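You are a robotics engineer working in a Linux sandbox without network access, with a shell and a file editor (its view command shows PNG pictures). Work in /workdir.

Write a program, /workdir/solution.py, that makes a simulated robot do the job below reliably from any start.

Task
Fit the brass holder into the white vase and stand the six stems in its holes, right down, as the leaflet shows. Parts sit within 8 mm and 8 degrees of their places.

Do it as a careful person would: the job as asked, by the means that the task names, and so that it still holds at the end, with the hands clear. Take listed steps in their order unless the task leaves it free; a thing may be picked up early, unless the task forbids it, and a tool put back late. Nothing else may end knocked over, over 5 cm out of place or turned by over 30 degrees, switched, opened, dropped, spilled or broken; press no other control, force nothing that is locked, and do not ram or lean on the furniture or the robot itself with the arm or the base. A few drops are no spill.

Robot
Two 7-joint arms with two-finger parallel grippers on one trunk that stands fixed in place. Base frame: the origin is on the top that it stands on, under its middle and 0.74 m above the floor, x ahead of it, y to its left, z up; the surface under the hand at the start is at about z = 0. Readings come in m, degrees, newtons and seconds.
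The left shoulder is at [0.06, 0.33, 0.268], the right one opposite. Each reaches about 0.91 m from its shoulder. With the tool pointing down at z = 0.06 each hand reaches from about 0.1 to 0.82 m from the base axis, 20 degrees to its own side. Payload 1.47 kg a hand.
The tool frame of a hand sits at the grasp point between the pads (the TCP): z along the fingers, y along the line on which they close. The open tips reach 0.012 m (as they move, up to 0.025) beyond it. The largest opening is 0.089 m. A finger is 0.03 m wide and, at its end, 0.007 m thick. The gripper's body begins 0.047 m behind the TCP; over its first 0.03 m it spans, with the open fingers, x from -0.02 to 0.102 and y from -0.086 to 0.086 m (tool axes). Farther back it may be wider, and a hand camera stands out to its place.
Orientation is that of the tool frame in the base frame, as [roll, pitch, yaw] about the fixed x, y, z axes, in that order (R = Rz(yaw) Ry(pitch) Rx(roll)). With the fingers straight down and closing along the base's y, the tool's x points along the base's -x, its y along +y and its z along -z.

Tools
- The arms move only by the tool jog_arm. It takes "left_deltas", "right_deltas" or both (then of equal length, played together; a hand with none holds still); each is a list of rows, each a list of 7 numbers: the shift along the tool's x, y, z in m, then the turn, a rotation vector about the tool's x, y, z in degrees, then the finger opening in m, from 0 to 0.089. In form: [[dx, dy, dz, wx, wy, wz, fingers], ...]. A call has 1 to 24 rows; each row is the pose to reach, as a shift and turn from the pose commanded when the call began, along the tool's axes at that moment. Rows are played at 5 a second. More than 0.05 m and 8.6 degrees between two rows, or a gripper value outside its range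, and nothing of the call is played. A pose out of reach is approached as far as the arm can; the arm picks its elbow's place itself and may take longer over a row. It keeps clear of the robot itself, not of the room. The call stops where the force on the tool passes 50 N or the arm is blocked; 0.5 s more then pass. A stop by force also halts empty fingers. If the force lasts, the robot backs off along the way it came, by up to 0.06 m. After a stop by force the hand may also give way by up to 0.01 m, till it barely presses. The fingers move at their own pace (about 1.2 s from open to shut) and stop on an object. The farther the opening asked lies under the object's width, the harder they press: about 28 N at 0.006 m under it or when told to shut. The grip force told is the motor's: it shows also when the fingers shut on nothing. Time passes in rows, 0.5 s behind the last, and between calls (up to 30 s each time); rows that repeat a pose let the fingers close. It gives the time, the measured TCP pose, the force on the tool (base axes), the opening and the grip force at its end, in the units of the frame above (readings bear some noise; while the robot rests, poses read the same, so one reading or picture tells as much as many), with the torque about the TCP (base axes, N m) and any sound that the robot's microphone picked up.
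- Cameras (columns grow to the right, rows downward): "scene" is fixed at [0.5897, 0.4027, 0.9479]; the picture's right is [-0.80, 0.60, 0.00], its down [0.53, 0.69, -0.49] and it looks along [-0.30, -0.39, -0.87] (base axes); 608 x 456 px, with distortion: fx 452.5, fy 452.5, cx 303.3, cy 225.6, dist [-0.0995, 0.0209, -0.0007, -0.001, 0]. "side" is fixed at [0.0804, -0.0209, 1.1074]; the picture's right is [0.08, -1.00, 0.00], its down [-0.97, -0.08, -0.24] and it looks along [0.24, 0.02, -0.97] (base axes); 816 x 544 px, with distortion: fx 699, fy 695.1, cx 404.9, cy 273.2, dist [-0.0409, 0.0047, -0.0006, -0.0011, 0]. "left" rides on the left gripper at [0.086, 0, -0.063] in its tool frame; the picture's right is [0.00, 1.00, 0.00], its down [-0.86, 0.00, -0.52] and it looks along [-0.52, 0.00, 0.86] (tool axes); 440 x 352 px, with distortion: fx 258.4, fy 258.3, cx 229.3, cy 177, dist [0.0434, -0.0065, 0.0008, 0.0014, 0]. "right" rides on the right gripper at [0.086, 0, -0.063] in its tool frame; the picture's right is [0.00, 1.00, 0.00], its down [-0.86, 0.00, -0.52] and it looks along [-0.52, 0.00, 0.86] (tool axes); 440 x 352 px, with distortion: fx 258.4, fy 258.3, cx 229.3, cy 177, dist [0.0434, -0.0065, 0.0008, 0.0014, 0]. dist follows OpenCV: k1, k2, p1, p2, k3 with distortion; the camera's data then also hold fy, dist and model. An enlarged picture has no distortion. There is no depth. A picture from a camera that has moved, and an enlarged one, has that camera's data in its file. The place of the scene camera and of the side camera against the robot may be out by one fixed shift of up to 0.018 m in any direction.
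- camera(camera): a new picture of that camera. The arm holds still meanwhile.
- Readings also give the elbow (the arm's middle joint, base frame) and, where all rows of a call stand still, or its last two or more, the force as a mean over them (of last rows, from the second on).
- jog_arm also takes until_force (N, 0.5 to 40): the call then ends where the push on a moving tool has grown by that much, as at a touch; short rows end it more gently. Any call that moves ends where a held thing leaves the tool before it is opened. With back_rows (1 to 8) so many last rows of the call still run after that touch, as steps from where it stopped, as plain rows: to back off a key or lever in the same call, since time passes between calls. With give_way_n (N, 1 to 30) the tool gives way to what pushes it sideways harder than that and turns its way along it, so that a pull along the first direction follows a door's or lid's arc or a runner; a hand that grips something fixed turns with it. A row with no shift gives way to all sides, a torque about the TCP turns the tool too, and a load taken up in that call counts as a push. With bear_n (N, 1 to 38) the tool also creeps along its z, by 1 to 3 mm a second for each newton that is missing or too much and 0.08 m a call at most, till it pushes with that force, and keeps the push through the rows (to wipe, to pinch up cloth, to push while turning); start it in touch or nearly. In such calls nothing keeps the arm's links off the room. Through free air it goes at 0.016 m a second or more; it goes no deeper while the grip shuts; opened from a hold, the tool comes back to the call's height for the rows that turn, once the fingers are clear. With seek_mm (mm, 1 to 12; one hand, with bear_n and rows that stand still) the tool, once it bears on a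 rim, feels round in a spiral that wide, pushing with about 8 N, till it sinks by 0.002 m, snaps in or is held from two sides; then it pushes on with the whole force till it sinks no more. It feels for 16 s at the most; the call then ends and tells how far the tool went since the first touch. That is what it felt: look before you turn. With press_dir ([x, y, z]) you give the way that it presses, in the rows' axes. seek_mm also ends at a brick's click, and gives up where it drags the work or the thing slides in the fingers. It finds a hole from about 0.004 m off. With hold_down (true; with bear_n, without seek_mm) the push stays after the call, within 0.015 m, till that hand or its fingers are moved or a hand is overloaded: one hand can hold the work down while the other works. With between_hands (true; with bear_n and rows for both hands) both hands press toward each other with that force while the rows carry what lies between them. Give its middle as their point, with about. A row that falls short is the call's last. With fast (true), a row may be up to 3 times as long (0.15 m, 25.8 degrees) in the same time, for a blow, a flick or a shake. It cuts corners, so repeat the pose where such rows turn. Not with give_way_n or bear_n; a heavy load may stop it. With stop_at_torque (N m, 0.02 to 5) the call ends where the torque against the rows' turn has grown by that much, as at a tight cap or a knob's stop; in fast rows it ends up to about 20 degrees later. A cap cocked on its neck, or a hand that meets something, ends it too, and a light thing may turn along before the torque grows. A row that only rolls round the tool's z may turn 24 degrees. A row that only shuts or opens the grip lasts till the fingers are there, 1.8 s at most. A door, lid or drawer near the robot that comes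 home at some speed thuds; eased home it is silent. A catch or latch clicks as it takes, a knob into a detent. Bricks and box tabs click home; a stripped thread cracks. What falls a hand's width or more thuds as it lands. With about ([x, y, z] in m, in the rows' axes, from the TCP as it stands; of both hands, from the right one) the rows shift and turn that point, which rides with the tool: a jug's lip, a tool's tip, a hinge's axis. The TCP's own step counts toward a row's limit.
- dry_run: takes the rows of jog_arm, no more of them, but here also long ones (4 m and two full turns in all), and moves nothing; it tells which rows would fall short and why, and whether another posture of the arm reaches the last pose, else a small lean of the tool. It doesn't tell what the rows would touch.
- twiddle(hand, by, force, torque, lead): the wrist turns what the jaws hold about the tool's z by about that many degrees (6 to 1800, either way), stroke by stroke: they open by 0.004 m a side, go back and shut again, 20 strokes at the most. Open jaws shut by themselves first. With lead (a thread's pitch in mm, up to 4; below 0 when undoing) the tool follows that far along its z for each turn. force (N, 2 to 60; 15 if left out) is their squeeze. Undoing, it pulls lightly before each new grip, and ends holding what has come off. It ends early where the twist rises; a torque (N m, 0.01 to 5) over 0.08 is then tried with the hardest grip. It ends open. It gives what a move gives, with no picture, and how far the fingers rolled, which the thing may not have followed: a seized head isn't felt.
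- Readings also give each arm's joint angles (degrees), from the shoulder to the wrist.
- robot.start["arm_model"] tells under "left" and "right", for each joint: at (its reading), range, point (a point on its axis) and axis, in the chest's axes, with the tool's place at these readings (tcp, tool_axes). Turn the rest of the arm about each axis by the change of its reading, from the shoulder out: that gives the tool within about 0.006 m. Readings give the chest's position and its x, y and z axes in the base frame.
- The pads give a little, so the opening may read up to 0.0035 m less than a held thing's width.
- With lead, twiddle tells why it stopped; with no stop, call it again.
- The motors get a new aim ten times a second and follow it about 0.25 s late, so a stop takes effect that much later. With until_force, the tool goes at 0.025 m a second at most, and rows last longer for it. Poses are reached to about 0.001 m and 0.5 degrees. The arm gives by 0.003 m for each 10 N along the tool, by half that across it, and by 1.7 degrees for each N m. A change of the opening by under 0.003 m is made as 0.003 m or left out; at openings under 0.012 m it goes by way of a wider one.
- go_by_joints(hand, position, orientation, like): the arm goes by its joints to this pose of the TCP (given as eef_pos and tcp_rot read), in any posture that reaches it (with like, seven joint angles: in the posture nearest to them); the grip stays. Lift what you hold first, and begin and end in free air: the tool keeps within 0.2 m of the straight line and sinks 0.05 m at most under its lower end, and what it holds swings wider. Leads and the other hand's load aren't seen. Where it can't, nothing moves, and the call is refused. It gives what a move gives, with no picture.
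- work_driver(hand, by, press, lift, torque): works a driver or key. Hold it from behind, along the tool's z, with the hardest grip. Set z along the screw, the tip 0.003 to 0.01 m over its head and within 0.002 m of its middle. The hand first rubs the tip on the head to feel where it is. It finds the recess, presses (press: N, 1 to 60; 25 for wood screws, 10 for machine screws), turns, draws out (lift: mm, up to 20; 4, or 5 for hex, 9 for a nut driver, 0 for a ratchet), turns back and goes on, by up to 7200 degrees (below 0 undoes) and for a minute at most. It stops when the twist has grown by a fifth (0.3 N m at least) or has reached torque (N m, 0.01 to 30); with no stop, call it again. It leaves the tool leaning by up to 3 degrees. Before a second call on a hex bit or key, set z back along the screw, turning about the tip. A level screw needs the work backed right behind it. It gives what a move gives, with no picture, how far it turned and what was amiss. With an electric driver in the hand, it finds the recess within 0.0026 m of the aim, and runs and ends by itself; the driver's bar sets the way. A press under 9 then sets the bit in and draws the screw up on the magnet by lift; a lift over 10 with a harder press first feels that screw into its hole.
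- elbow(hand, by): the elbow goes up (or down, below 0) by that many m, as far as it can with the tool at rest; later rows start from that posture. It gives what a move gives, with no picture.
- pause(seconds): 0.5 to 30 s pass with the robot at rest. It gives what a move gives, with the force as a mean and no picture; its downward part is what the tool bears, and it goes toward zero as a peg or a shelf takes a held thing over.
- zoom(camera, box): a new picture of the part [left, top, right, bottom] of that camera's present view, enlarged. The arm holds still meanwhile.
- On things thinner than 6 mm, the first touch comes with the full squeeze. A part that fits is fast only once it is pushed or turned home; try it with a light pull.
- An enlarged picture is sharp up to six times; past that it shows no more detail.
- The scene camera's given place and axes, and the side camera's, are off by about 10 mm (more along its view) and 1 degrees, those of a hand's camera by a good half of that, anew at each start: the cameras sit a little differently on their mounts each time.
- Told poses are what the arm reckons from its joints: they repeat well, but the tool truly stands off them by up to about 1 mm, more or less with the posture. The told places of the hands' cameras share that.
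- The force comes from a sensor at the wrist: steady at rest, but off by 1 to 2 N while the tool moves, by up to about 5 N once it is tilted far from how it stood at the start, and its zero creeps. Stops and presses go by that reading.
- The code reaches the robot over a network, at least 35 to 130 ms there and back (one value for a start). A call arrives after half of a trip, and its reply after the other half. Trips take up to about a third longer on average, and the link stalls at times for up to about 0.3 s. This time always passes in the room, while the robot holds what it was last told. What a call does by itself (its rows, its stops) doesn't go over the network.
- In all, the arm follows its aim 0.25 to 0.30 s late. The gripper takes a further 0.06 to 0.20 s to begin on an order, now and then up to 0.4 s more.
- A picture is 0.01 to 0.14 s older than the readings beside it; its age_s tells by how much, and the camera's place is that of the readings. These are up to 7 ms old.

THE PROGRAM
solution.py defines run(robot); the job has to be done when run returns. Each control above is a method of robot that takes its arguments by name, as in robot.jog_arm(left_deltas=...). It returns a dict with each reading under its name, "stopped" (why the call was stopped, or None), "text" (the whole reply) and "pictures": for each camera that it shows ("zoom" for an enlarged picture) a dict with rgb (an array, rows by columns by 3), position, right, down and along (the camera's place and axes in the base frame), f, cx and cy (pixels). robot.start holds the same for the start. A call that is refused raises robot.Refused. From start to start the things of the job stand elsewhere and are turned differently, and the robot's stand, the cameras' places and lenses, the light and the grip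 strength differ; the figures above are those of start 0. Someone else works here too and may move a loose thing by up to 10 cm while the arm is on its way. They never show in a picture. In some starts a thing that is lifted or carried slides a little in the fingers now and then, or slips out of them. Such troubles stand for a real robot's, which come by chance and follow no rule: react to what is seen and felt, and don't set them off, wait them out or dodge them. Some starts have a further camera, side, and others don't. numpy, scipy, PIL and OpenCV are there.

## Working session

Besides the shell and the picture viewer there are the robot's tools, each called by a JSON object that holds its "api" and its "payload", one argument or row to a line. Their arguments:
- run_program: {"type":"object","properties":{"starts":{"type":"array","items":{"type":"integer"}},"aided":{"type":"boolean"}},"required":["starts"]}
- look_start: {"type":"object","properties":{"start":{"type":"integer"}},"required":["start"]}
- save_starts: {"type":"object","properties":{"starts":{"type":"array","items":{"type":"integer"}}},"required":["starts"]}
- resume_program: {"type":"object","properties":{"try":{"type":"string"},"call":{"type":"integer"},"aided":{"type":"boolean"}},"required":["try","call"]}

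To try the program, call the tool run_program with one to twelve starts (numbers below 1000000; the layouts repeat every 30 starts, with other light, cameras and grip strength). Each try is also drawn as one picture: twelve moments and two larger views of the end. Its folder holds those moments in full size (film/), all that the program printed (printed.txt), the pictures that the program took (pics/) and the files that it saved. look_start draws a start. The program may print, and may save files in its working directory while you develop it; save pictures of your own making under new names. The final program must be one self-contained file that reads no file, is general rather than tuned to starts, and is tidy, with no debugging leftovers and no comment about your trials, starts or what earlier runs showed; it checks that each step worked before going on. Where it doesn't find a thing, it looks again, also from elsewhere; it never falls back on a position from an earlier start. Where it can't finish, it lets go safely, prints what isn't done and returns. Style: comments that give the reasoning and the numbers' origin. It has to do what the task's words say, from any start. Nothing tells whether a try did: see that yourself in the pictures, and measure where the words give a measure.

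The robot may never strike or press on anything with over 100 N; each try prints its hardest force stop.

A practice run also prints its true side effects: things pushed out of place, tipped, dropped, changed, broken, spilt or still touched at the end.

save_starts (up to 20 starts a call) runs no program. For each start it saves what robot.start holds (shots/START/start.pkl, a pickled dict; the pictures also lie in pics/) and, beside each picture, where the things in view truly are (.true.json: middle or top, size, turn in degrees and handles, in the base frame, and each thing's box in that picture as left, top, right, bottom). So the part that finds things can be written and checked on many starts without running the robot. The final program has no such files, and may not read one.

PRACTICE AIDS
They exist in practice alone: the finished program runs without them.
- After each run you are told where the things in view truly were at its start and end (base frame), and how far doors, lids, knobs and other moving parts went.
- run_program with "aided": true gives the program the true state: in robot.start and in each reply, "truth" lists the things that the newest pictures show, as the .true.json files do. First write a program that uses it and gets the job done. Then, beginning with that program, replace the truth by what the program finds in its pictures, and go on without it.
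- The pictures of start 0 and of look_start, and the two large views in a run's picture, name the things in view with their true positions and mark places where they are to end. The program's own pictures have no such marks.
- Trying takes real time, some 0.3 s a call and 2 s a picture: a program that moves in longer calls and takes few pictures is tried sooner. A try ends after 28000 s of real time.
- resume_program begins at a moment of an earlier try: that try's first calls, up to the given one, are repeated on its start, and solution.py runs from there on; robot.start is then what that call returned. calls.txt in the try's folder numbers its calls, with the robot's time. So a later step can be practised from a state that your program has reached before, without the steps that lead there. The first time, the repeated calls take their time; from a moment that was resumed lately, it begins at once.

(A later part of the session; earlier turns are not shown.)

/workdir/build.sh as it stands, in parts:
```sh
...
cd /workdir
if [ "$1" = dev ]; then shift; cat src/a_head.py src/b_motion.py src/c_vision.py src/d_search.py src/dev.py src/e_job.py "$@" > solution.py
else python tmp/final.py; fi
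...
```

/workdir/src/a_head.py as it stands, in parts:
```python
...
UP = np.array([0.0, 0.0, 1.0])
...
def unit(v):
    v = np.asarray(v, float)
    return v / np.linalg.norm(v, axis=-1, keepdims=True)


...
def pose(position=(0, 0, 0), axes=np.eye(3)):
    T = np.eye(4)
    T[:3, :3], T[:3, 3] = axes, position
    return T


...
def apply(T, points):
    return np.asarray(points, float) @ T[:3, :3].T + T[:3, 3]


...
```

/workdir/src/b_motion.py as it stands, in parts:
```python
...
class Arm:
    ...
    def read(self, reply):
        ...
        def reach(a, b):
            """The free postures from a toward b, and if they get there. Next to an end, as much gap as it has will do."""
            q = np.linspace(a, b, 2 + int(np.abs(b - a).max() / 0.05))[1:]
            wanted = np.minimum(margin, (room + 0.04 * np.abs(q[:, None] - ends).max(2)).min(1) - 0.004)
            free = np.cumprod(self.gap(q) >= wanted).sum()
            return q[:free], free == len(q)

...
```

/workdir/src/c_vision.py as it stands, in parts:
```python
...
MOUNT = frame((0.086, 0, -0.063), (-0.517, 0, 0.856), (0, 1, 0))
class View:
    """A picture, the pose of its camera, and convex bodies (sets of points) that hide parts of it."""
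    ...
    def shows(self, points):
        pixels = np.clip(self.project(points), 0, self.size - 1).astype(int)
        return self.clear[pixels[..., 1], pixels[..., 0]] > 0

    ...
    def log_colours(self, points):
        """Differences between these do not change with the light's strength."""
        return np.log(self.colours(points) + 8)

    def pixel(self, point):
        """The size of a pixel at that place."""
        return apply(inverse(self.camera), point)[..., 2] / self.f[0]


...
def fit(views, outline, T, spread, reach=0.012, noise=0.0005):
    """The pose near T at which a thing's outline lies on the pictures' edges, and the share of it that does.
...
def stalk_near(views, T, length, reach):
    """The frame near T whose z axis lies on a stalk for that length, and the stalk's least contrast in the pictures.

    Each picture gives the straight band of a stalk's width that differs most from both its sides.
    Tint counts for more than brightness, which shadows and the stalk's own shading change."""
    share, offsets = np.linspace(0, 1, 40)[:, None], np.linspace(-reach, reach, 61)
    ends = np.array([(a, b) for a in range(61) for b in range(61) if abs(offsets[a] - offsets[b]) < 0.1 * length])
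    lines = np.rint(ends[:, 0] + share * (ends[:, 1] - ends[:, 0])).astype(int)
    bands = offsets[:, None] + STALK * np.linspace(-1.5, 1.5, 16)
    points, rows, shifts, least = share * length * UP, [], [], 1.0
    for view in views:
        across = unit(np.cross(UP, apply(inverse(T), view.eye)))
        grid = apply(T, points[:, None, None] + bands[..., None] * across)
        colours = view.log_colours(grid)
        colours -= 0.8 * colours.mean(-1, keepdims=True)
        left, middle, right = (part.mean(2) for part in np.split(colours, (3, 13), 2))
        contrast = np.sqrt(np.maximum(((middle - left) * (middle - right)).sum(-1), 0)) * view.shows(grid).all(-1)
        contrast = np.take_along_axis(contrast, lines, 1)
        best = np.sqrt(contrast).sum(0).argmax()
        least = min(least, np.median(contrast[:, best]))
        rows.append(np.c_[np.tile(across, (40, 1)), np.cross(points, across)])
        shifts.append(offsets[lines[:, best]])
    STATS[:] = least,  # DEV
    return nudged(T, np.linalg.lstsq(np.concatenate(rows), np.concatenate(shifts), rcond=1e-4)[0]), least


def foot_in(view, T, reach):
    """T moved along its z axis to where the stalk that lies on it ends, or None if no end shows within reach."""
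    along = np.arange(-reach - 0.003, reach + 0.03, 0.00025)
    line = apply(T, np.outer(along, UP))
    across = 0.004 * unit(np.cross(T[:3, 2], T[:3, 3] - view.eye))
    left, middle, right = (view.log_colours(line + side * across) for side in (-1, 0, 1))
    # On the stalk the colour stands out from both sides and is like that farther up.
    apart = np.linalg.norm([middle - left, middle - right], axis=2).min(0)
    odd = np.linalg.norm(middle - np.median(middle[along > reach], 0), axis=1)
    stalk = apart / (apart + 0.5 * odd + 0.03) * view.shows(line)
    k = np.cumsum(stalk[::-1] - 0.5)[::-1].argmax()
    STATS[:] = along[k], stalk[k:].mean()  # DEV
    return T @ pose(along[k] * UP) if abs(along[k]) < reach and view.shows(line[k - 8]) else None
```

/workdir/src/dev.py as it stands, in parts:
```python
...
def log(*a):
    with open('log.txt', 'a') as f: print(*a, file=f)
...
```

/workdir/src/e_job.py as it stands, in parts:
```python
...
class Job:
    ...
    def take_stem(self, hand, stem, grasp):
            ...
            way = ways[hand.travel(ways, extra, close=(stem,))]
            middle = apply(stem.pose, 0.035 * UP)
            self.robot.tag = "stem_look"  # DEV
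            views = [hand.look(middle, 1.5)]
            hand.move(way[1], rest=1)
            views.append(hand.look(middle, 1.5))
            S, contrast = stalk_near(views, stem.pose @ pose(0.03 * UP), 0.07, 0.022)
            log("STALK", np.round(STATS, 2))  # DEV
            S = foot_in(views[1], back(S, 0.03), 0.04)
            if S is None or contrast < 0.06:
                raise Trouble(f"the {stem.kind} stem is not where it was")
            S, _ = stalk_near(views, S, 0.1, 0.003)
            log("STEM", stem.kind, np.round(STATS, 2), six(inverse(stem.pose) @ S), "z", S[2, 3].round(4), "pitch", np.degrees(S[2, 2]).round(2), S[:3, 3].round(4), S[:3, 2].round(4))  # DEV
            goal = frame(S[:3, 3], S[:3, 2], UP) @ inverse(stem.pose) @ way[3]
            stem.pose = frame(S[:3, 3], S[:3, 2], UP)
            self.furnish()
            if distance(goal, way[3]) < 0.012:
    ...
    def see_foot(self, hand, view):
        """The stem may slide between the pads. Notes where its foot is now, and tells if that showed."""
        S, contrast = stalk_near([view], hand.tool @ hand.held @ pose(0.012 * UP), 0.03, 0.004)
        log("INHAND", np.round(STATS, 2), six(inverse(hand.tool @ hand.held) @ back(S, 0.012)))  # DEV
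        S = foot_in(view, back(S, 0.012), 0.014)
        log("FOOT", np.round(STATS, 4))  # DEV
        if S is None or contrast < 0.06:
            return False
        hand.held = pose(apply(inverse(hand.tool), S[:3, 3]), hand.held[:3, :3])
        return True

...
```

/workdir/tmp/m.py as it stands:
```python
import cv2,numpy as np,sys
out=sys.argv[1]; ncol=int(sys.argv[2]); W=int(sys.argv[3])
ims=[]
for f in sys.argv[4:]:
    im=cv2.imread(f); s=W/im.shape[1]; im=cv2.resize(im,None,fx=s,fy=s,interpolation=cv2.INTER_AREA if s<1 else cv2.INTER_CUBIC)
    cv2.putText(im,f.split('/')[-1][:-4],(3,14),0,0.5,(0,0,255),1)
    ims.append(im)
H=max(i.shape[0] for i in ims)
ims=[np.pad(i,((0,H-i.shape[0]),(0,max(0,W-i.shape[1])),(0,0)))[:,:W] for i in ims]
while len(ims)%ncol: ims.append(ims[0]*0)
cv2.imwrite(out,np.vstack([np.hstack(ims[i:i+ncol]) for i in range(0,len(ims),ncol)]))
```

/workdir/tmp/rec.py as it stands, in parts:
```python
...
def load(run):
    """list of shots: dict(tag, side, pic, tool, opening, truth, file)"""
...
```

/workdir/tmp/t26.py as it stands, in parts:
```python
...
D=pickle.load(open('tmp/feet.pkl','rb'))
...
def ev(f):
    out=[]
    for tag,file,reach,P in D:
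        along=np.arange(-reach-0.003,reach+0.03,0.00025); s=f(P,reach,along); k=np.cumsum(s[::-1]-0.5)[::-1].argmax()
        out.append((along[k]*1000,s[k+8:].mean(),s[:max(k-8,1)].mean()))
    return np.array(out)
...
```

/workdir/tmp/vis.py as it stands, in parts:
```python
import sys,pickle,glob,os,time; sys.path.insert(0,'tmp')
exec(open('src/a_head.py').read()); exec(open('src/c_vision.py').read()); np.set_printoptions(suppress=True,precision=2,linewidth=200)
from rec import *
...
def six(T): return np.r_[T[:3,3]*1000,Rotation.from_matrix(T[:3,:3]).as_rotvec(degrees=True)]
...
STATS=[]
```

```bash
cd /workdir && export OMP_NUM_THREADS=1; sed -i '/^for name,f in/,$d' tmp/t26.py; cat >> tmp/t26.py <<'E'
import warnings; warnings.simplefilter('ignore')
def rel(t,w,c,agg):
    def f(P,reach,along):
        o=[]
        for C,sh in P:
            C=C-t*C.mean(-1,keepdims=True); d=np.linalg.norm(C-np.median(C[2][along>reach],0),axis=2)
            ds=agg(d[[0,4]],0); dm=d[2]
            o.append(0.5+0.5*np.where(sh,(ds-w*dm)/(ds+w*dm+c),-0.3))
        return np.mean(o,0)
    return f
def mix(t,w,c):
    def f(P,reach,along):
        o=[]
        for C,sh in P:
            C=C-t*C.mean(-1,keepdims=True); l,_,m,_,r=C
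            apart=np.linalg.norm([m-l,m-r],axis=2).min(0); odd=np.linalg.norm(m-np.median(m[along>reach],0),axis=1)
            o.append(apart/(apart+w*odd+c)*sh)
        return np.mean(o,0)
    return f
V=[('old',old)]+[(('mix',)+a,mix(*a)) for a in((0,.5,.03),(0,.7,.03),(.3,.6,.03),(.5,.6,.02))]+[(('rel',)+a[:3]+(a[3].__name__,),rel(*a)) for a in((0,1.5,.05,np.mean),(.5,1.5,.05,np.mean),(.5,2,.05,np.mean),(.7,1.5,.03,np.mean),(.5,1.3,.05,np.min),(.5,1.5,.05,np.max))]
RS=[ev(f) for _,f in V]; M=np.median([R[:,0] for R in RS],0); p=tags=='pick'
for (name,f),R in zip(V,RS):
    print(name,'pick bad',[(D[i][1][14:].replace('/pics','')[:7],float(R[i,0].round(1))) for i in np.flatnonzero(p&(abs(R[:,0])>5))],'sd %.2f'%R[p&(abs(R[:,0])<5),0].std(),'| hand bias %.2f'%np.mean((R[:,0]-M)[~p].clip(-1,1)),[(D[i][1][14:].replace('/pics','')[:7],float(M[i].round(1)),float(R[i,0].round(1))) for i in np.flatnonzero(~p&(abs(R[:,0]-M)>1.2))][:6])
E
python tmp/t26.py
```

```text
old pick bad [('113/179', 24.0), ('118/150', -34.2), ('118/159', -34.5)] sd 1.33 | hand bias -0.14 [('104/070', -0.5, -2.5), ('118/165', 35.3, 26.8), ('119/204', -11.7, -17.0), ('119/247', -10.5, -15.0), ('123/147', -1.0, 3.3), ('123/236', 1.3, -3.5)]
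('mix', 0, 0.5, 0.03) pick bad [('113/179', 22.3)] sd 1.19 | hand bias -0.14 [('104/070', -0.5, -2.5), ('118/165', 35.3, 26.8), ('119/204', -11.7, -17.0), ('119/247', -10.5, -15.0), ('123/147', -1.0, 3.3), ('123/236', 1.3, -3.5)]
('mix', 0, 0.7, 0.03) pick bad [('102/151', 6.0), ('113/179', 23.8)] sd 1.21 | hand bias -0.08 [('102/212', 9.8, 13.0), ('116/126', -1.5, 15.8), ('118/165', 35.3, 27.8), ('119/247', -10.5, -14.8), ('123/147', -1.0, 3.5), ('123/236', 1.3, -3.5)]
('mix', 0.3, 0.6, 0.03) pick bad [('113/179', 21.8)] sd 1.18 | hand bias -0.10 [('104/070', -0.5, -1.7), ('119/204', -11.7, -17.0), ('119/247', -10.5, -15.0), ('123/147', -1.0, 2.8), ('123/236', 1.3, -3.5), ('124/097', -17.0, -1.5)]
('mix', 0.5, 0.6, 0.02) pick bad [('113/179', 20.5)] sd 1.17 | hand bias -0.11 [('119/204', -11.7, -17.0), ('119/247', -10.5, -15.0), ('123/236', 1.3, -3.5)]
('rel', 0, 1.5, 0.05, 'mean') pick bad [('104/210', 12.3), ('102/094', 6.5), ('102/151', 5.5), ('112/092', 7.5), ('113/179', 5.8), ('115/093', 6.0), ('117/117', 5.0)] sd 1.44 | hand bias 0.05 [('104/195', -0.5, 10.8), ('102/129', 0.5, 19.8), ('102/212', 9.8, -14.8), ('104/070', -0.5, 1.3), ('112/257', 1.0, 8.3), ('115/070', -1.5, -17.0)]
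('rel', 0.5, 1.5, 0.05, 'mean') pick bad [('104/210', 5.5), ('102/094', 5.8), ('112/092', 6.8), ('113/179', 5.8), ('115/093', 5.8)] sd 1.33 | hand bias 0.08 [('104/195', -0.5, 7.5), ('102/212', 9.8, -15.5), ('104/070', -0.5, 1.3), ('115/070', -1.5, -17.0), ('116/126', -1.5, 15.3), ('119/247', -10.5, -5.2)]
('rel', 0.5, 2, 0.05, 'mean') pick bad [('103/064', 6.0), ('104/210', 12.0), ('102/094', 6.5), ('102/151', 5.5), ('112/092', 7.3), ('113/179', 20.5), ('115/093', 27.8), ('117/117', 5.0)] sd 1.49 | hand bias 0.24 [('104/195', -0.5, 10.8), ('102/129', 0.5, 16.8), ('102/212', 9.8, -14.5), ('104/070', -0.5, 1.3), ('104/162', -9.2, -5.5), ('112/099', -1.7, 1.8)]
('rel', 0.7, 1.5, 0.03, 'mean') pick bad [('104/210', 5.0), ('102/094', 5.5), ('112/092', 6.3), ('113/179', 15.3), ('115/093', 5.0)] sd 1.20 | hand bias 0.11 [('102/212', 9.8, -17.0), ('104/070', -0.5, 1.0), ('112/099', -1.7, 1.8), ('115/070', -1.5, -17.0), ('115/165', -5.0, 1.3), ('119/247', -10.5, -5.2)]
('rel', 0.5, 1.3, 0.05, 'min') pick bad [('104/210', 5.5), ('102/094', 6.5), ('112/092', 7.0), ('113/179', 17.0), ('115/093', 6.0)] sd 1.40 | hand bias 0.05 [('104/195', -0.5, 8.5), ('104/070', -0.5, 1.3), ('115/165', -5.0, 1.0), ('116/126', -1.5, 12.8), ('118/255', -1.0, 0.5), ('119/204', -11.7, -10.0)]
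('rel', 0.5, 1.5, 0.05, 'max') pick bad [('104/210', 5.0), ('102/094', 5.3), ('112/092', 6.3), ('113/179', 5.8)] sd 1.34 | hand bias 0.00 [('104/195', -0.5, 5.3), ('102/212', 9.8, -17.0), ('104/070', -0.5, -2.5), ('113/210', 1.3, -17.0), ('115/070', -1.5, -17.0), ('116/126', -1.5, -14.5)]
```

```bash
cd /workdir && python tmp/m.py tmp/o.png 4 440 runs/018_start119/pics/204_zoom.png runs/018_start119/pics/247_zoom.png runs/018_start123/pics/236_zoom.png runs/017_start113/pics/179_zoom.png; grep "^PLAN short" runs/018_start119/log.txt; grep "^FOOT" runs/018_start119/log.txt | tail -5;  grep "^FOOT" runs/018_start123/log.txt | tr '\n' ' '
```

```text
PLAN short [(np.float64(7.0), 'left', 5, 40), (np.float64(8.8), 'right', 0, 40)]
PLAN short [(np.float64(8.8), 'right', 0, 40)]
PLAN short [(np.float64(9.2), 'right', 0, 30)]
FOOT [0.0018 0.9216]
FOOT [0.     0.9605]
FOOT [-0.017   0.8187]
FOOT [-0.0055  0.8426]
FOOT [0.007  0.9537]
FOOT [0.003  0.8416] FOOT [-0.0055  0.9223] FOOT [0.0005 0.9015] FOOT [-0.001   0.9568] FOOT [-0.0012  0.8208] FOOT [-0.0005  0.9312] FOOT [0.0003 0.9385] FOOT [0.     0.9075] FOOT [-0.0032  0.8655] FOOT [-0.0017  0.9378] FOOT [-0.0005  0.9488] FOOT [-0.002   0.8594] FOOT [0.0008 0.9591] 
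```

View /workdir/tmp/o.png

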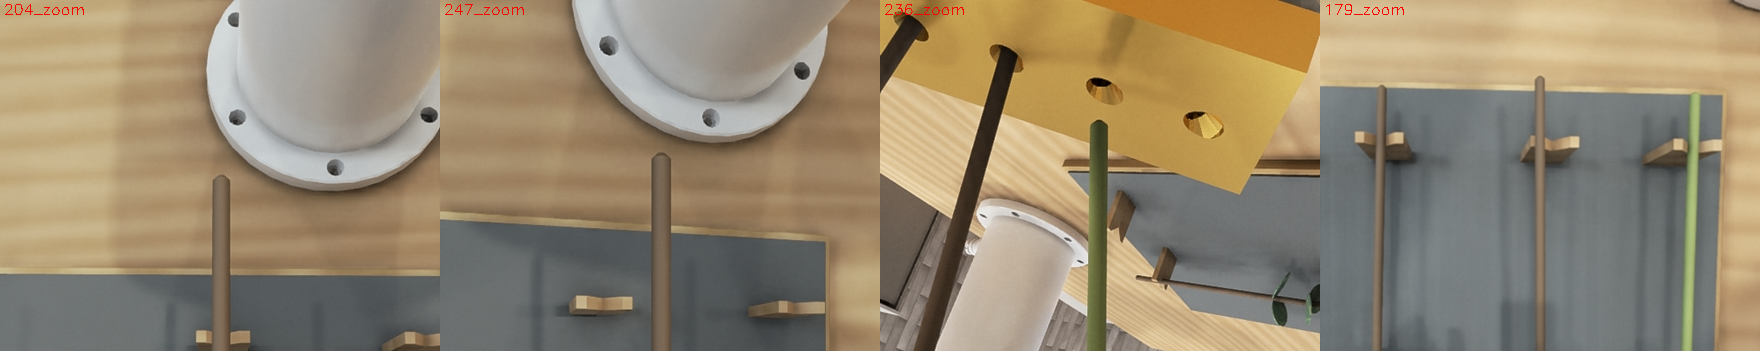

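```bash
cd /workdir && export OMP_NUM_THREADS=1; sed -i '/^V=\[/,$d' tmp/t26.py; cat >> tmp/t26.py <<'E'
def hy(f,h): return lambda P,reach,along: f(P,reach,along)+h*np.sign(along)
V=[('old',old)]+[(('mix',)+a,hy(mix(*a[:3]),a[3])) for a in((.5,.6,.02,0),(.5,.6,.02,.1),(.5,.6,.02,.15),(.5,.8,.02,.1),(.5,.8,.02,.15),(.5,1,.02,.15),(.5,1,.02,.2),(.7,1,.02,.15))]
RS=[ev(f) for _,f in V]; M=np.median([R[:,0] for R in RS],0); p=tags=='pick'
for (name,f),R in zip(V,RS):
    print(name,'pick bad',[(D[i][1][14:].replace('/pics','')[:7],float(R[i,0].round(1))) for i in np.flatnonzero(p&(abs(R[:,0])>5))],'sd %.2f'%R[p&(abs(R[:,0])<5),0].std(),'| hand bias %.2f'%np.mean((R[:,0]-M)[~p].clip(-1,1)),[(D[i][1][14:].replace('/pics','')[:7],float(M[i].round(1)),float(R[i,0].round(1))) for i in np.flatnonzero(~p&(abs(R[:,0]-M)>1.2))][:6])
print([(D[i][1][14:].replace('/pics','')[:7],D[i][0][:4],float(M[i].round(1))) for i in np.flatnonzero(~p&(abs(M)>4))])
E
python tmp/t26.py
```

```text
old pick bad [('113/179', 24.0), ('118/150', -34.2), ('118/159', -34.5)] sd 1.33 | hand bias -0.07 [('104/070', -0.2, -2.5), ('115/165', 0.0, -6.0), ('116/126', 0.0, -1.5), ('119/204', 0.3, -17.0), ('119/247', -5.2, -15.0), ('123/147', 0.0, 3.3)]
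('mix', 0.5, 0.6, 0.02, 0) pick bad [('113/179', 20.5)] sd 1.17 | hand bias -0.04 [('104/070', -0.2, -1.5), ('115/165', 0.0, -4.7), ('116/126', 0.0, -1.5), ('118/165', 26.8, 35.5), ('119/204', 0.3, -17.0), ('119/247', -5.2, -15.0)]
('mix', 0.5, 0.6, 0.02, 0.1) pick bad [('113/179', 5.3)] sd 1.03 | hand bias -0.05 [('115/165', 0.0, -4.7), ('116/126', 0.0, -1.5), ('119/204', 0.3, -11.5)]
('mix', 0.5, 0.6, 0.02, 0.15) pick bad [('113/179', 5.3)] sd 0.96 | hand bias -0.04 [('102/212', 9.8, 0.0), ('118/165', 26.8, 14.3)]
('mix', 0.5, 0.8, 0.02, 0.1) pick bad [('113/179', 5.5)] sd 1.02 | hand bias 0.00 []
('mix', 0.5, 0.8, 0.02, 0.15) pick bad [('113/179', 5.5)] sd 0.96 | hand bias 0.04 [('121/126', -1.2, 0.0)]
('mix', 0.5, 1, 0.02, 0.15) pick bad [('113/179', 5.5)] sd 0.94 | hand bias 0.10 [('112/099', -1.2, 0.0), ('118/213', -8.0, 0.0), ('121/126', -1.2, 0.0)]
('mix', 0.5, 1, 0.02, 0.2) pick bad [('113/179', 5.3)] sd 0.84 | hand bias 0.15 [('102/212', 9.8, 0.0), ('112/099', -1.2, 0.0), ('116/184', -1.2, 0.0), ('118/213', -8.0, 0.0), ('121/126', -1.2, 0.0), ('123/236', -3.5, 0.0)]
('mix', 0.7, 1, 0.02, 0.15) pick bad [('113/179', 5.5)] sd 0.85 | hand bias 0.15 [('112/099', -1.2, 1.8), ('118/165', 26.8, 35.5)]
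[('102/183', 'hole', -4.2), ('102/219', 'hole', -6.5), ('102/224', 'hole', -6.5), ('102/229', 'hole', -6.2), ('102/235', 'hole', -6.0), ('102/240', 'hole', -11.5), ('102/328', 'hole', -6.7), ('102/333', 'hole', -6.7), ('102/339', 'hole', -6.2), ('102/344', 'hole', -5.2), ('102/349', 'hole', -9.7), ('102/395', 'hole', -10.0), ('102/212', 'stem', 9.8), ('104/155', 'stem', -5.0), ('104/162', 'hole', -9.5), ('104/168', 'hole', -9.7), ('112/206', 'stem', 8.0), ('112/213', 'hole', 7.8), ('113/185', 'stem', -7.2), ('113/191', 'hole', -7.2), ('115/255', 'stem', -8.5), ('115/260', 'hole', -16.2), ('115/280', 'stem', -7.5), ('115/286', 'hole', -7.5), ('118/165', 'stem', 26.8), ('118/207', 'stem', -7.7), ('118/213', 'hole', -8.0), ('119/247', 'stem', -5.2), ('119/254', 'hole', -6.2), ('122/217', 'stem', -9.2), ('122/223', 'hole', -8.7), ('124/237', 'hole', -6.2), ('124/243', 'hole', -6.2), ('125/193', 'stem', -11.5), ('125/200', 'hole', -11.7), ('125/220', 'stem', -6.7), ('125/226', 'hole', -7.2)]
```

```bash
cd /workdir && export OMP_NUM_THREADS=1; python - <<'E'
p='src/c_vision.py'; s=open(p).read()
i=s.index('def foot_in(')
s=s[:i]+'''def foot_in(views, T, reach):
    """T moved along its z axis to where the stalk that lies on it ends, or None if no end shows within reach."""
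    along = np.arange(-reach - 0.003, reach + 0.03, 0.00025)
    line = apply(T, np.outer(along, UP))
    stalk = []
    for view in views:
        across = 0.004 * unit(np.cross(T[:3, 2], T[:3, 3] - view.eye))
        left, middle, right = view.tints(np.array([line - across, line, line + across]), 0.5)
        # On the stalk the colour stands out from both sides and is like that farther up.
        apart = np.linalg.norm([middle - left, middle - right], axis=2).min(0)
        odd = np.linalg.norm(middle - np.median(middle[along > reach], 0), axis=1)
        stalk.append(apart / (apart + 0.8 * odd + 0.02) * view.shows(line))
    # In doubt, as along a shadow's edge, the end is taken to be where it is expected.
    k = np.cumsum((np.mean(stalk, 0) - 0.5 + 0.1 * np.sign(along))[::-1])[::-1].argmax()
    STATS[:] = along[k], np.mean(stalk, 0)[k:].mean()  # DEV
    return T @ pose(along[k] * UP) if abs(along[k]) < reach and views[-1].shows(line[k - 8]) else None

'''
a='''        colours = view.log_colours(grid)
        colours -= 0.8 * colours.mean(-1, keepdims=True)
        left, middle, right = (part.mean(2) for part in np.split(colours, (3, 13), 2))
'''
assert a in s
s=s.replace(a,'''        left, middle, right = (part.mean(2) for part in np.split(view.tints(grid, 0.8), (3, 13), 2))
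''')
s=s.replace('''
    Each picture gives the straight band of a stalk's width that differs most from both its sides.
    Tint counts for more than brightness, which shadows and the stalk's own shading change."""''','''
    Each picture gives the straight band of a stalk's width that differs most from both its sides."""''')
s=s.replace('''    def pixel(self, point):''','''    def tints(self, points, share):
        """Log colours less a share of their brightness, which shadows and shading change."""
        colours = self.log_colours(points)
        return colours - share * colours.mean(-1, keepdims=True)

    def pixel(self, point):''')
open(p,'w').write(s)
p='src/e_job.py'; s=open(p).read()
s=s.replace('foot_in(views[1], back','foot_in(views, back').replace('foot_in(view, back','foot_in([view], back')
open(p,'w').write(s)
E
cat > tmp/t27.py <<'E'
exec(open('tmp/vis.py').read())
R={}
for run in sorted(os.path.basename(r) for r in glob.glob('runs/01[578]_*')):
    S=load(run); log=[l.split() for l in open(f'runs/{run}/log.txt') if l.startswith('MOUNT')]
    for side in('left','right'):
        ref=np.array([float(x) for x in ' '.join([l for l in log if l[1]==side][-1][3:]).strip('[] ').split()])
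        v=[View(s.pic,MOUNT) for s in S if s.side==side and s.tag=='finger_open' and 'zoom' not in s.file][:1]
        for sp,re in((0.006,0.02),(0.009,0.02),(0.009,0.026)):
            T,q=fit(v,finger_outline,np.eye(4),[sp]*3+[0.008]*3,re); R.setdefault((sp,re),[]).append(np.r_[abs(six(T)-ref)[:3].max(),q,ref[:3]])
for k,v in R.items(): v=np.array(v); print(k,np.sort(v[:,0])[-4:],np.sort(v[:,1])[:4])
print(v[:,2:].std(0),abs(v[:,2:]).max(0))
E
python tmp/t27.py
```

```text
(0.006, 0.02) [ 0.25  0.32  0.32 20.39] [0.55 0.95 0.95 0.96]
(0.009, 0.02) [0.25 0.25 0.32 0.32] [0.95 0.95 0.96 0.96]
(0.009, 0.026) [0.25 0.25 0.32 0.32] [0.95 0.95 0.96 0.96]
[4.88 3.28 5.62] [11.3  8.1 15.1]
```

```bash
cd /workdir && ls && cat build.sh && wc -l src/*.py && cat src/a_head.py src/b_motion.py
```

```text
__pycache__
build.sh
pics
runs
shots
solution.py
src
src_bak1
start0
tmp
#!/bin/bash
# build.sh dev [extra files] | final
cd /workdir
if [ "$1" = dev ]; then shift; cat src/a_head.py src/b_motion.py src/c_vision.py src/d_search.py src/dev.py src/e_job.py "$@" > solution.py
else python tmp/final.py; fi
python -m py_compile solution.py && wc -l solution.py
   91 src/a_head.py
  194 src/aided.py
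  301 src/b_motion.py
   41 src/base.py
  230 src/c_vision.py
  127 src/d_search.py
   43 src/dev.py
  616 src/e_job.py
   16 src/hook_drop.py
 1659 total
import collections
import itertools

import cv2
import numpy as np
from scipy import ndimage
from scipy.optimize import least_squares
from scipy.spatial.transform import Rotation

UP = np.array([0.0, 0.0, 1.0])
OPEN = 0.089


class Trouble(Exception):
    """A step did not work; the text says what was seen or felt."""


# ---------------------------------------------------------------- geometry

def unit(v):
    v = np.asarray(v, float)
    return v / np.linalg.norm(v, axis=-1, keepdims=True)


def turn(axis, degrees):
    return Rotation.from_rotvec(unit(axis) * degrees, degrees=True).as_matrix()


def heading(degrees):
    return np.array([np.cos(np.radians(degrees)), np.sin(np.radians(degrees)), 0.0])


def pose(position=(0, 0, 0), axes=np.eye(3)):
    T = np.eye(4)
    T[:3, :3], T[:3, 3] = axes, position
    return T


def frame(origin, z, x):
    """The pose with this z axis whose x axis comes nearest to `x`."""
    z = unit(z)
    y = unit(np.cross(z, x))
    return pose(origin, np.column_stack([np.cross(y, z), y, z]))


def spun(axis, degrees):
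    return pose(axes=turn(axis, degrees))


def apply(T, points):
    return np.asarray(points, float) @ T[:3, :3].T + T[:3, 3]


def inverse(T):
    return pose(-T[:3, :3].T @ T[:3, 3], T[:3, :3].T)


def shifted(T, by):
    return pose(T[:3, 3] + by, T[:3, :3])


def nudged(T, six):
    """T after a small shift and turn (m, radians) along its own axes."""
    return T @ pose(six[:3], Rotation.from_rotvec(six[3:]).as_matrix())


def distance(A, B):
    return np.linalg.norm(A[:3, 3] - B[:3, 3])


def angle_between(A, B):
    return np.degrees(Rotation.from_matrix(A[:3, :3].T @ B[:3, :3]).magnitude())


def between(A, B, share):
    w = Rotation.from_matrix(A[:3, :3].T @ B[:3, :3]).as_rotvec()
    return pose(A[:3, 3] + share * (B[:3, 3] - A[:3, 3]),
                A[:3, :3] @ Rotation.from_rotvec(share * w).as_matrix())


def beads(a, b, radius, count):
    """Balls (x, y, z, radius) along a line."""
    return np.c_[np.linspace(a, b, count), np.broadcast_to(radius, count)]


def carried(T, balls):
    """Balls after one pose, or after each of many."""
    centres = balls[:, :3] @ np.swapaxes(T[..., :3, :3], -1, -2) + T[..., None, :3, 3]
    return np.concatenate([centres, np.broadcast_to(balls[:, 3:], centres.shape[:-1] + (1,))], -1)


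# ------------------------------------------------------------------ motion

# The gripper's body and its camera as balls in the tool frame, from the data sheet and side views of it.
BODY = np.array([(0, 0.026, -0.074, 0.034), (0, -0.026, -0.074, 0.034), (0, 0.016, -0.115, 0.04),
                 (0, -0.016, -0.115, 0.04), (0, 0, -0.16, 0.05), (-0.038, 0, -0.103, 0.027),
                 (0.09, 0, -0.077, 0.025), (0.058, 0, -0.105, 0.018)])
NOTHING = np.zeros((0, 4))
# Joint angles (alike for both arms): the hand down in front of the shoulder, and turned aside to wait.
READY = np.radians([20, -20, 0, 115, 0, 80, -160])
ASIDE = np.radians([-45, -25, 0, 120, 0, 85, -120])


def finger_balls(opening):
    half = opening / 2
    one = [(x, half + 0.005, z, 0.009) for x in (-0.008, 0.008) for z in (0.015, -0.004)]
    one += [(0, half + 0.011, -0.025, 0.016), (0, 0.038 + 0.75 * half, -0.045, 0.016)]
    return np.r_[one, np.array(one) * (1, -1, 1, 1)]


def gaps(a, b):
    """The least gap between two sets of balls, for each posture."""
    p, q = a[..., :3], b[..., :3]
    square = (p * p).sum(-1)[..., :, None] + (q * q).sum(-1)[..., None, :] - 2 * p @ np.swapaxes(q, -1, -2)
    return (np.sqrt(np.abs(square)) - a[..., :, None, 3] - b[..., None, :, 3]).min((-1, -2))


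class Chain:
    """One arm's joints (radians), for many postures at once."""

    def __init__(self, start, side):
        model = start["arm_model"][side]
        chest = pose(start["chest position"], np.array(start["chest axes"]).T)
        self.at = np.radians(model["at"])
        self.low, self.high = np.radians(model["range"]).T
        self.points = apply(chest, model["point"])
        self.axes = unit(np.array(model["axis"]) @ chest[:3, :3].T)
        self.cross = np.cross(np.eye(3), self.axes[:, None, :])
        self.tool = chest @ pose(model["tcp"], Rotation.from_matrix(np.array(model["tool_axes"]).T).as_matrix())

    def forward(self, q):
        """Tool poses, and a point and the direction of every joint's axis."""
        q = np.atleast_2d(q)
        T = np.tile(np.eye(4), (len(q), 1, 1))
        points, axes = [], []
        for point, axis, K, a in zip(self.points, self.axes, self.cross, (q - self.at).T):
            points.append(T[:, :3, :3] @ point + T[:, :3, 3])
            axes.append(T[:, :3, :3] @ axis)
            step = np.tile(np.eye(4), (len(q), 1, 1))
            step[:, :3, :3] += np.sin(a)[:, None, None] * K + (1 - np.cos(a))[:, None, None] * (K @ K)
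            step[:, :3, 3] = point - step[:, :3, :3] @ point
            T = T @ step
        return T @ self.tool, np.stack(points, 1), np.stack(axes, 1)

    def toward(self, q, goals, damping=1e-6):
        """The least joint motion toward a pose each (as the robot jogs), the errors and the Jacobians."""
        T, points, axes = self.forward(q)
        J = np.concatenate([np.cross(axes, T[:, None, :3, 3] - points), 0.3 * axes], 2).transpose(0, 2, 1)
        twist = Rotation.from_matrix(goals[..., :3, :3] @ T[:, :3, :3].transpose(0, 2, 1)).as_rotvec()
        error = np.c_[goals[..., :3, 3] - T[:, :3, 3], 0.3 * twist]
        Jt = J.transpose(0, 2, 1)
        return (Jt @ np.linalg.solve(J @ Jt + damping * np.eye(6), error[..., None]))[..., 0], error, J

    def solve(self, q, goals):
        """Leads each seed to its pose; tells also which of them got there."""
        for i in range(36):
            q = np.clip(q, self.low + 0.12, self.high - 0.12)
            step, error, _ = self.toward(q, goals, 1e-3 if i < 28 else 1e-5)
            q = q + step / np.maximum(1, np.abs(step).max(1, keepdims=True) / 0.5)
        return q, np.linalg.norm(error, axis=1) < 3e-4

    def links(self, q):
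        """Tool poses, and balls that hold the upper arm (3), the forearm (5) and the wrist (3)."""
        T, points, axes = self.forward(q)
        wrist, z = points[:, 4], T[:, :3, 2]
        back = axes[:, 4] * np.sign(np.sum(axes[:, 4] * (points[:, 3] - wrist), 1, keepdims=True))
        centres = ([points[:, 1], (points[:, 1] + points[:, 2]) / 2, points[:, 3]]
                   + [wrist + back * d for d in (0.29, 0.22, 0.155, 0.10, 0.05)]
                   + [wrist, T[:, :3, 3] - 0.255 * z, T[:, :3, 3] - 0.205 * z])
        radii = [0.115, 0.105, 0.115, 0.09, 0.07, 0.07, 0.08, 0.085, 0.09, 0.06, 0.052]
        return T, np.concatenate([np.stack(centres, 1), np.broadcast_to(radii, (len(T), 11))[..., None]], 2)


class Room:
    """What the arms keep off: the table, the leaflet, and named things as boxes or as balls."""

    def __init__(self):
        self.leaflet = None
        self.boxes, self.light = {}, []
        # The camera mast and the arms' columns, from the start pictures.
        self.things = {"stand": np.r_[beads((0, 0, 0.1), (-0.14, 0, 0.8), 0.04, 12),
                                      beads((0.05, 0, 0.07), (-0.05, 0, 0.07), 0.06, 3),
                                      beads((0.06, 0.33, 0.04), (0.06, 0.33, 0.16), 0.075, 3),
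                                      beads((0.06, -0.33, 0.04), (0.06, -0.33, 0.16), 0.075, 3)]}

    def gap(self, balls, floor, skip=()):
        gap = np.minimum((balls[..., 2] - balls[..., 3]).min(-1) - floor,
                         gaps(balls, np.concatenate([b for name, b in self.things.items() if name not in skip])))
        for name, (T, size) in self.boxes.items():
            if name not in skip:
                out = np.abs(apply(inverse(T), balls[..., :3])) - np.array(size) / 2
                gap = np.minimum(gap, (np.linalg.norm(np.maximum(out, 0), axis=-1) - balls[..., 3]).min(-1))
        if self.leaflet is not None:
            x, _, z = np.moveaxis(apply(inverse(self.leaflet), balls[..., :3]), -1, 0)
            # From its front edge the leaflet leans back by 30 degrees, 0.265 m high; a wall stands behind it.
            sheet = np.maximum(-0.866 * x + 0.5 * z, z - 0.265)
            gap = np.minimum(gap, (np.minimum(sheet, 0.2 - x) - balls[..., 3]).min(-1))
        return gap


class Arm:
    def __init__(self, robot, side, room):
        self.robot, self.side, self.room = robot, side, room
        self.chain = Chain(robot.start, side)
        self.rng = np.random.default_rng(0)
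        self.other = None
        self.grip, self.load, self.width = OPEN, NOTHING, 0.0
        self.read(robot.start)
        self.aim = self.tool

    def read(self, reply):
        get = lambda name: np.array(reply[f"{self.side}_{name}"], float)
        self.tool = pose(get("eef_pos"), Rotation.from_euler("xyz", get("tcp_rot"), degrees=True).as_matrix())
        self.joints = np.radians(get("joint angles"))
        self.opening = float(get("opening"))
        if len(self.load) and self.opening < self.width - 0.002:
            self.load, self.aim = NOTHING, self.tool
            raise Trouble(f"what the {self.side} hand held has slipped out")

    def tips(self):
        """The fingers and what they hold, as balls in the tool frame."""
        return np.r_[finger_balls(self.grip), self.load]

    def balls(self, q=None):
        T, links = self.chain.links(self.joints if q is None else q)
        return np.r_[links[0], carried(T[0], np.r_[BODY, self.tips()])]

    def gap(self, q, close=None, tips=None, other=None):
        """The least gap to the room and the robot for each posture.

        On their way all parts stay over the stems' rests (0.055 m). At their work the fingers may be next to
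        the table and to the things named in `close`, and where nothing else goes they may brush a light thing."""
        T, links = self.chain.links(q)
        body, tips = carried(T, BODY), carried(T, self.tips() if tips is None else tips)
        hand = np.concatenate([body, tips], 1)
        room = self.room.gap(hand, 0.055) if close is None else np.minimum.reduce([
            self.room.gap(body, 0.015), self.room.gap(tips, -1, (*close, *self.room.light)),
            np.maximum(0.004, self.room.gap(tips, -1, close))])
        # The robot wants a margin between its arms; the generous balls of one arm may overlap a little.
        return np.minimum.reduce([room, self.room.gap(links[:, 2:], 0.055),
                                  gaps(np.concatenate([links, hand], 1), self.other.balls(other)) - 0.01,
                                  gaps(hand, links[:, :7]) + 0.02, gaps(links[:, 7:], links[:, :2]) + 0.02])

    def postures(self, ways, seeds=40, near=None, **setting):
        """Postures from which the arm can jog through a way (a list of poses): (cost, way, posture), best first."""
        chain, near = self.chain, self.joints if near is None else near
        way = np.repeat(np.arange(len(ways)), seeds)
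        q = np.where(np.arange(len(way))[:, None] % 2, near, READY) + self.rng.normal(0, 1, (len(way), 7)) * (
            np.arange(len(way))[:, None] % seeds // 2 * (2.4 / seeds))
        q, reached = chain.solve(q, np.array(ways)[way, 0])
        first = q = q[reached]
        way = way[reached]
        worst = np.full((len(q), 3), 9.0)
        for k in range(len(ways[0])):
            legs = [(w[max(k - 1, 0)], w[k]) for w in ways]
            steps = 1 + int(max(max(distance(a, b) / 0.03, angle_between(a, b) / 8) for a, b in legs))
            for i in range(steps):
                if not len(q):
                    return []
                goals = np.array([between(a, b, (i + 1) / steps) for a, b in legs])[way]
                for _ in range(2):
                    step, _, J = chain.toward(q, goals)
                    q = q + np.clip(step, -0.5, 0.5)
                # The slack to a joint's end, the ease of motion (it is nil in a singular posture) and the gap.
                worst = np.minimum(worst, np.c_[np.minimum(q - chain.low, chain.high - q).min(1),
                                                np.linalg.svd(J, compute_uv=False)[:, -1], self.gap(q, **setting)])
                good = (worst > (0.08, 0.025, 0.003)).all(1)
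                first, q, way, worst = first[good], q[good], way[good], worst[good]
        if not len(q):
            return []
        cost = (np.linalg.norm((first - near) * [1, 1, 0.8, 0.8, 0.5, 0.5, 0.3], axis=1) + 0.6 * np.abs(first[:, 2])
                + np.maximum(0, (0.35, 0.08, 0.04) - worst) @ (8, 60, 80)
                + 15 * np.maximum(0, 0.35 - chain.forward(first)[1][:, 3, 2]))
        return [(cost[i], way[i], first[i]) for i in np.argsort(cost)]

    def route(self, goal, margin, direct):
        """The postures of a free path in joint space, or None: two random trees grow from its ends till they meet."""
        ends = np.array([self.joints, goal])
        room = self.gap(ends)

        def reach(a, b):
            """The free postures from a toward b, and if they get there. Next to an end, as much gap as it has will do."""
            q = np.linspace(a, b, 2 + int(np.abs(b - a).max() / 0.05))[1:]
            wanted = np.minimum(margin, (room + 0.04 * np.abs(q[:, None] - ends).max(2)).min(1) - 0.004)
            free = np.cumprod(self.gap(q) >= wanted).sum()
            return q[:free], free == len(q)

        def nearest(tree, q):
            return min(tree, key=lambda branch: np.linalg.norm(branch[-1] - q))

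        if direct and reach(*ends)[1]:
            return [goal]
        trees = [[ends[0]]], [[ends[1]]]
        for i in range(600):
            own, other = trees[i % 2], trees[1 - i % 2]
            aim = self.rng.dirichlet((0.5, 0.5, 0.5)) @ [own[self.rng.integers(len(own))][-1], ends[1 - i % 2], READY]
            aim = np.clip(aim + self.rng.normal(0, 0.2 + i / 1000, 7), self.chain.low + 0.15, self.chain.high - 0.15)
            branch = nearest(own, aim)
            free, _ = reach(branch[-1], aim)
            if len(free) < 3:
                continue
            own.append(branch + [free[2 * len(free) // 3]])
            facing = nearest(other, own[-1][-1])
            free, met = reach(facing[-1], own[-1][-1])
            if met:
                path = facing + own[-1][::-1] if i % 2 else own[-1] + facing[::-1]
                kept = [0]
                while kept[-1] < len(path) - 1:
                    last = len(path) - (1 if direct or kept[-1] else 2)
                    kept.append(next(k for k in range(last, 0, -1) if k == kept[-1] + 1 or reach(path[kept[-1]], path[k])[1]))
                return [path[k] for k in kept[1:]]
            if len(free) >= 3:
                other.append(facing + [free[2 * len(free) // 3]])
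        return None

    def swing(self, q, goal=None, splits=2):
        """Go to a posture by the joints, in pieces short enough to stay on the planned line; tells if it got there."""
        middle = (self.joints + q) / 2
        T, _, _ = self.chain.forward(np.linspace(self.joints, q, 21))
        line = np.linspace(T[0, :3, 3], T[-1, :3, 3], 21)
        if (np.abs(q - self.joints).max() > 2.0 or np.linalg.norm(T[:, :3, 3] - line, axis=1).max() > 0.1
                or T[:, 2, 3].min() < min(line[0, 2], line[-1, 2]) - 0.03):
            return self.swing(middle, None, splits) and self.swing(q, goal, splits)
        end = T[-1] if goal is None else goal
        try:
            reply = self.robot.go_by_joints(
                hand=self.side, position=end[:3, 3].tolist(), like=np.degrees(q).tolist(),
                orientation=Rotation.from_matrix(end[:3, :3]).as_euler("xyz", degrees=True).tolist())
        except self.robot.Refused as why:
            log(self.side, "REFUSED", np.degrees(self.joints).round(), np.degrees(q).round(), why)  # DEV
            return splits > 0 and self.swing(middle, None, splits - 1) and self.swing(q, goal, splits - 1)
        self.read(reply)
        log(self.side, "swing t", reply["t"], np.degrees(q).round(), "dq", np.degrees(self.joints - q).round(), reply["stopped"])  # DEV
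        arrived = distance(self.tool, end) < 0.004 and angle_between(self.tool, end) < 2
        self.aim = end if arrived else self.tool
        return arrived and np.abs(self.joints - q).max() < 0.5

    def follow(self, q, goal=None):
        """Go to a posture on a free path, and on another where the robot turns one down; tells if it got there."""
        for attempt in range(3):
            path = self.route(q, 0.035, attempt == 0) or self.route(q, 0.015, attempt == 0)
            if path is None:
                return False
            if all(self.swing(via) for via in path[:-1]) and self.swing(q, goal):
                return True
        return False

    def travel(self, ways, extra=0, **setting):
        """Go to the start of the best of several ways; tells which that was. `extra` adds to each way's cost."""
        extra = np.zeros(len(ways)) + extra
        for seeds in (40, 160):
            found = self.postures(ways, seeds, **setting)
            for _ in range(4):
                if not found:
                    break
                cost, way, q = min(found, key=lambda f: f[0] + extra[f[1]])
                log(self.side, "travel choice", way, "cost", round(cost, 2), "of", len(found))  # DEV
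                if self.follow(q, ways[way][0]):
                    return way
                extra[way] += 3
                found = [f for f in found if np.abs(f[2] - q).max() > 0.4]
        raise Trouble(f"the {self.side} arm has no free way")

    def parked(self):
        return np.abs(self.joints - ASIDE)[:6].max() < 0.2

    def park(self):
        """Stand with the hand up and turned away, out of the other arm's way."""
        if not self.parked() and not self.follow(np.r_[ASIDE[:6], np.clip(self.joints[6], -3.5, 2.0)]):
            raise Trouble(f"the {self.side} arm has no free way back")

    def jog(self, goal=None, grip=None, step=0.03, rest=0, **options):
        """Move the tool along a straight line; tells why the move was stopped, or None."""
        goal = self.aim if goal is None else goal
        self.grip = self.grip if grip is None else grip
        count = 1 + int(max(distance(self.aim, goal) / step, angle_between(self.aim, goal) / 7))
        way = [between(self.aim, goal, (i + 1) / count) for i in range(count)] + [goal] * rest
        for i in range(0, len(way), 24):
            steps = [inverse(self.aim) @ T for T in way[i:i + 24]]
            rows = [[*S[:3, 3].tolist(), *Rotation.from_matrix(S[:3, :3]).as_rotvec(degrees=True).tolist(), self.grip]
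                    for S in steps]
            reply = self.robot.jog_arm(**{f"{self.side}_deltas": rows}, **options)
            self.read(reply)
            self.aim = way[i:i + 24][-1]
            short = distance(self.tool, self.aim) > 0.008 or angle_between(self.tool, self.aim) > 3
            log(self.side, "jog t", reply["t"], self.tool[:3, 3].round(4), "err", ((self.tool[:3, 3] - goal[:3, 3]) * 1000).round(1), "f", reply[self.side + "_contact_force"], "m", reply[self.side + "_moment"], "op", self.opening, reply["stopped"])  # DEV
            if reply["stopped"] or short:
                self.aim = self.tool
                return reply["stopped"] or ("it fell short" if short else None)
        return None
```

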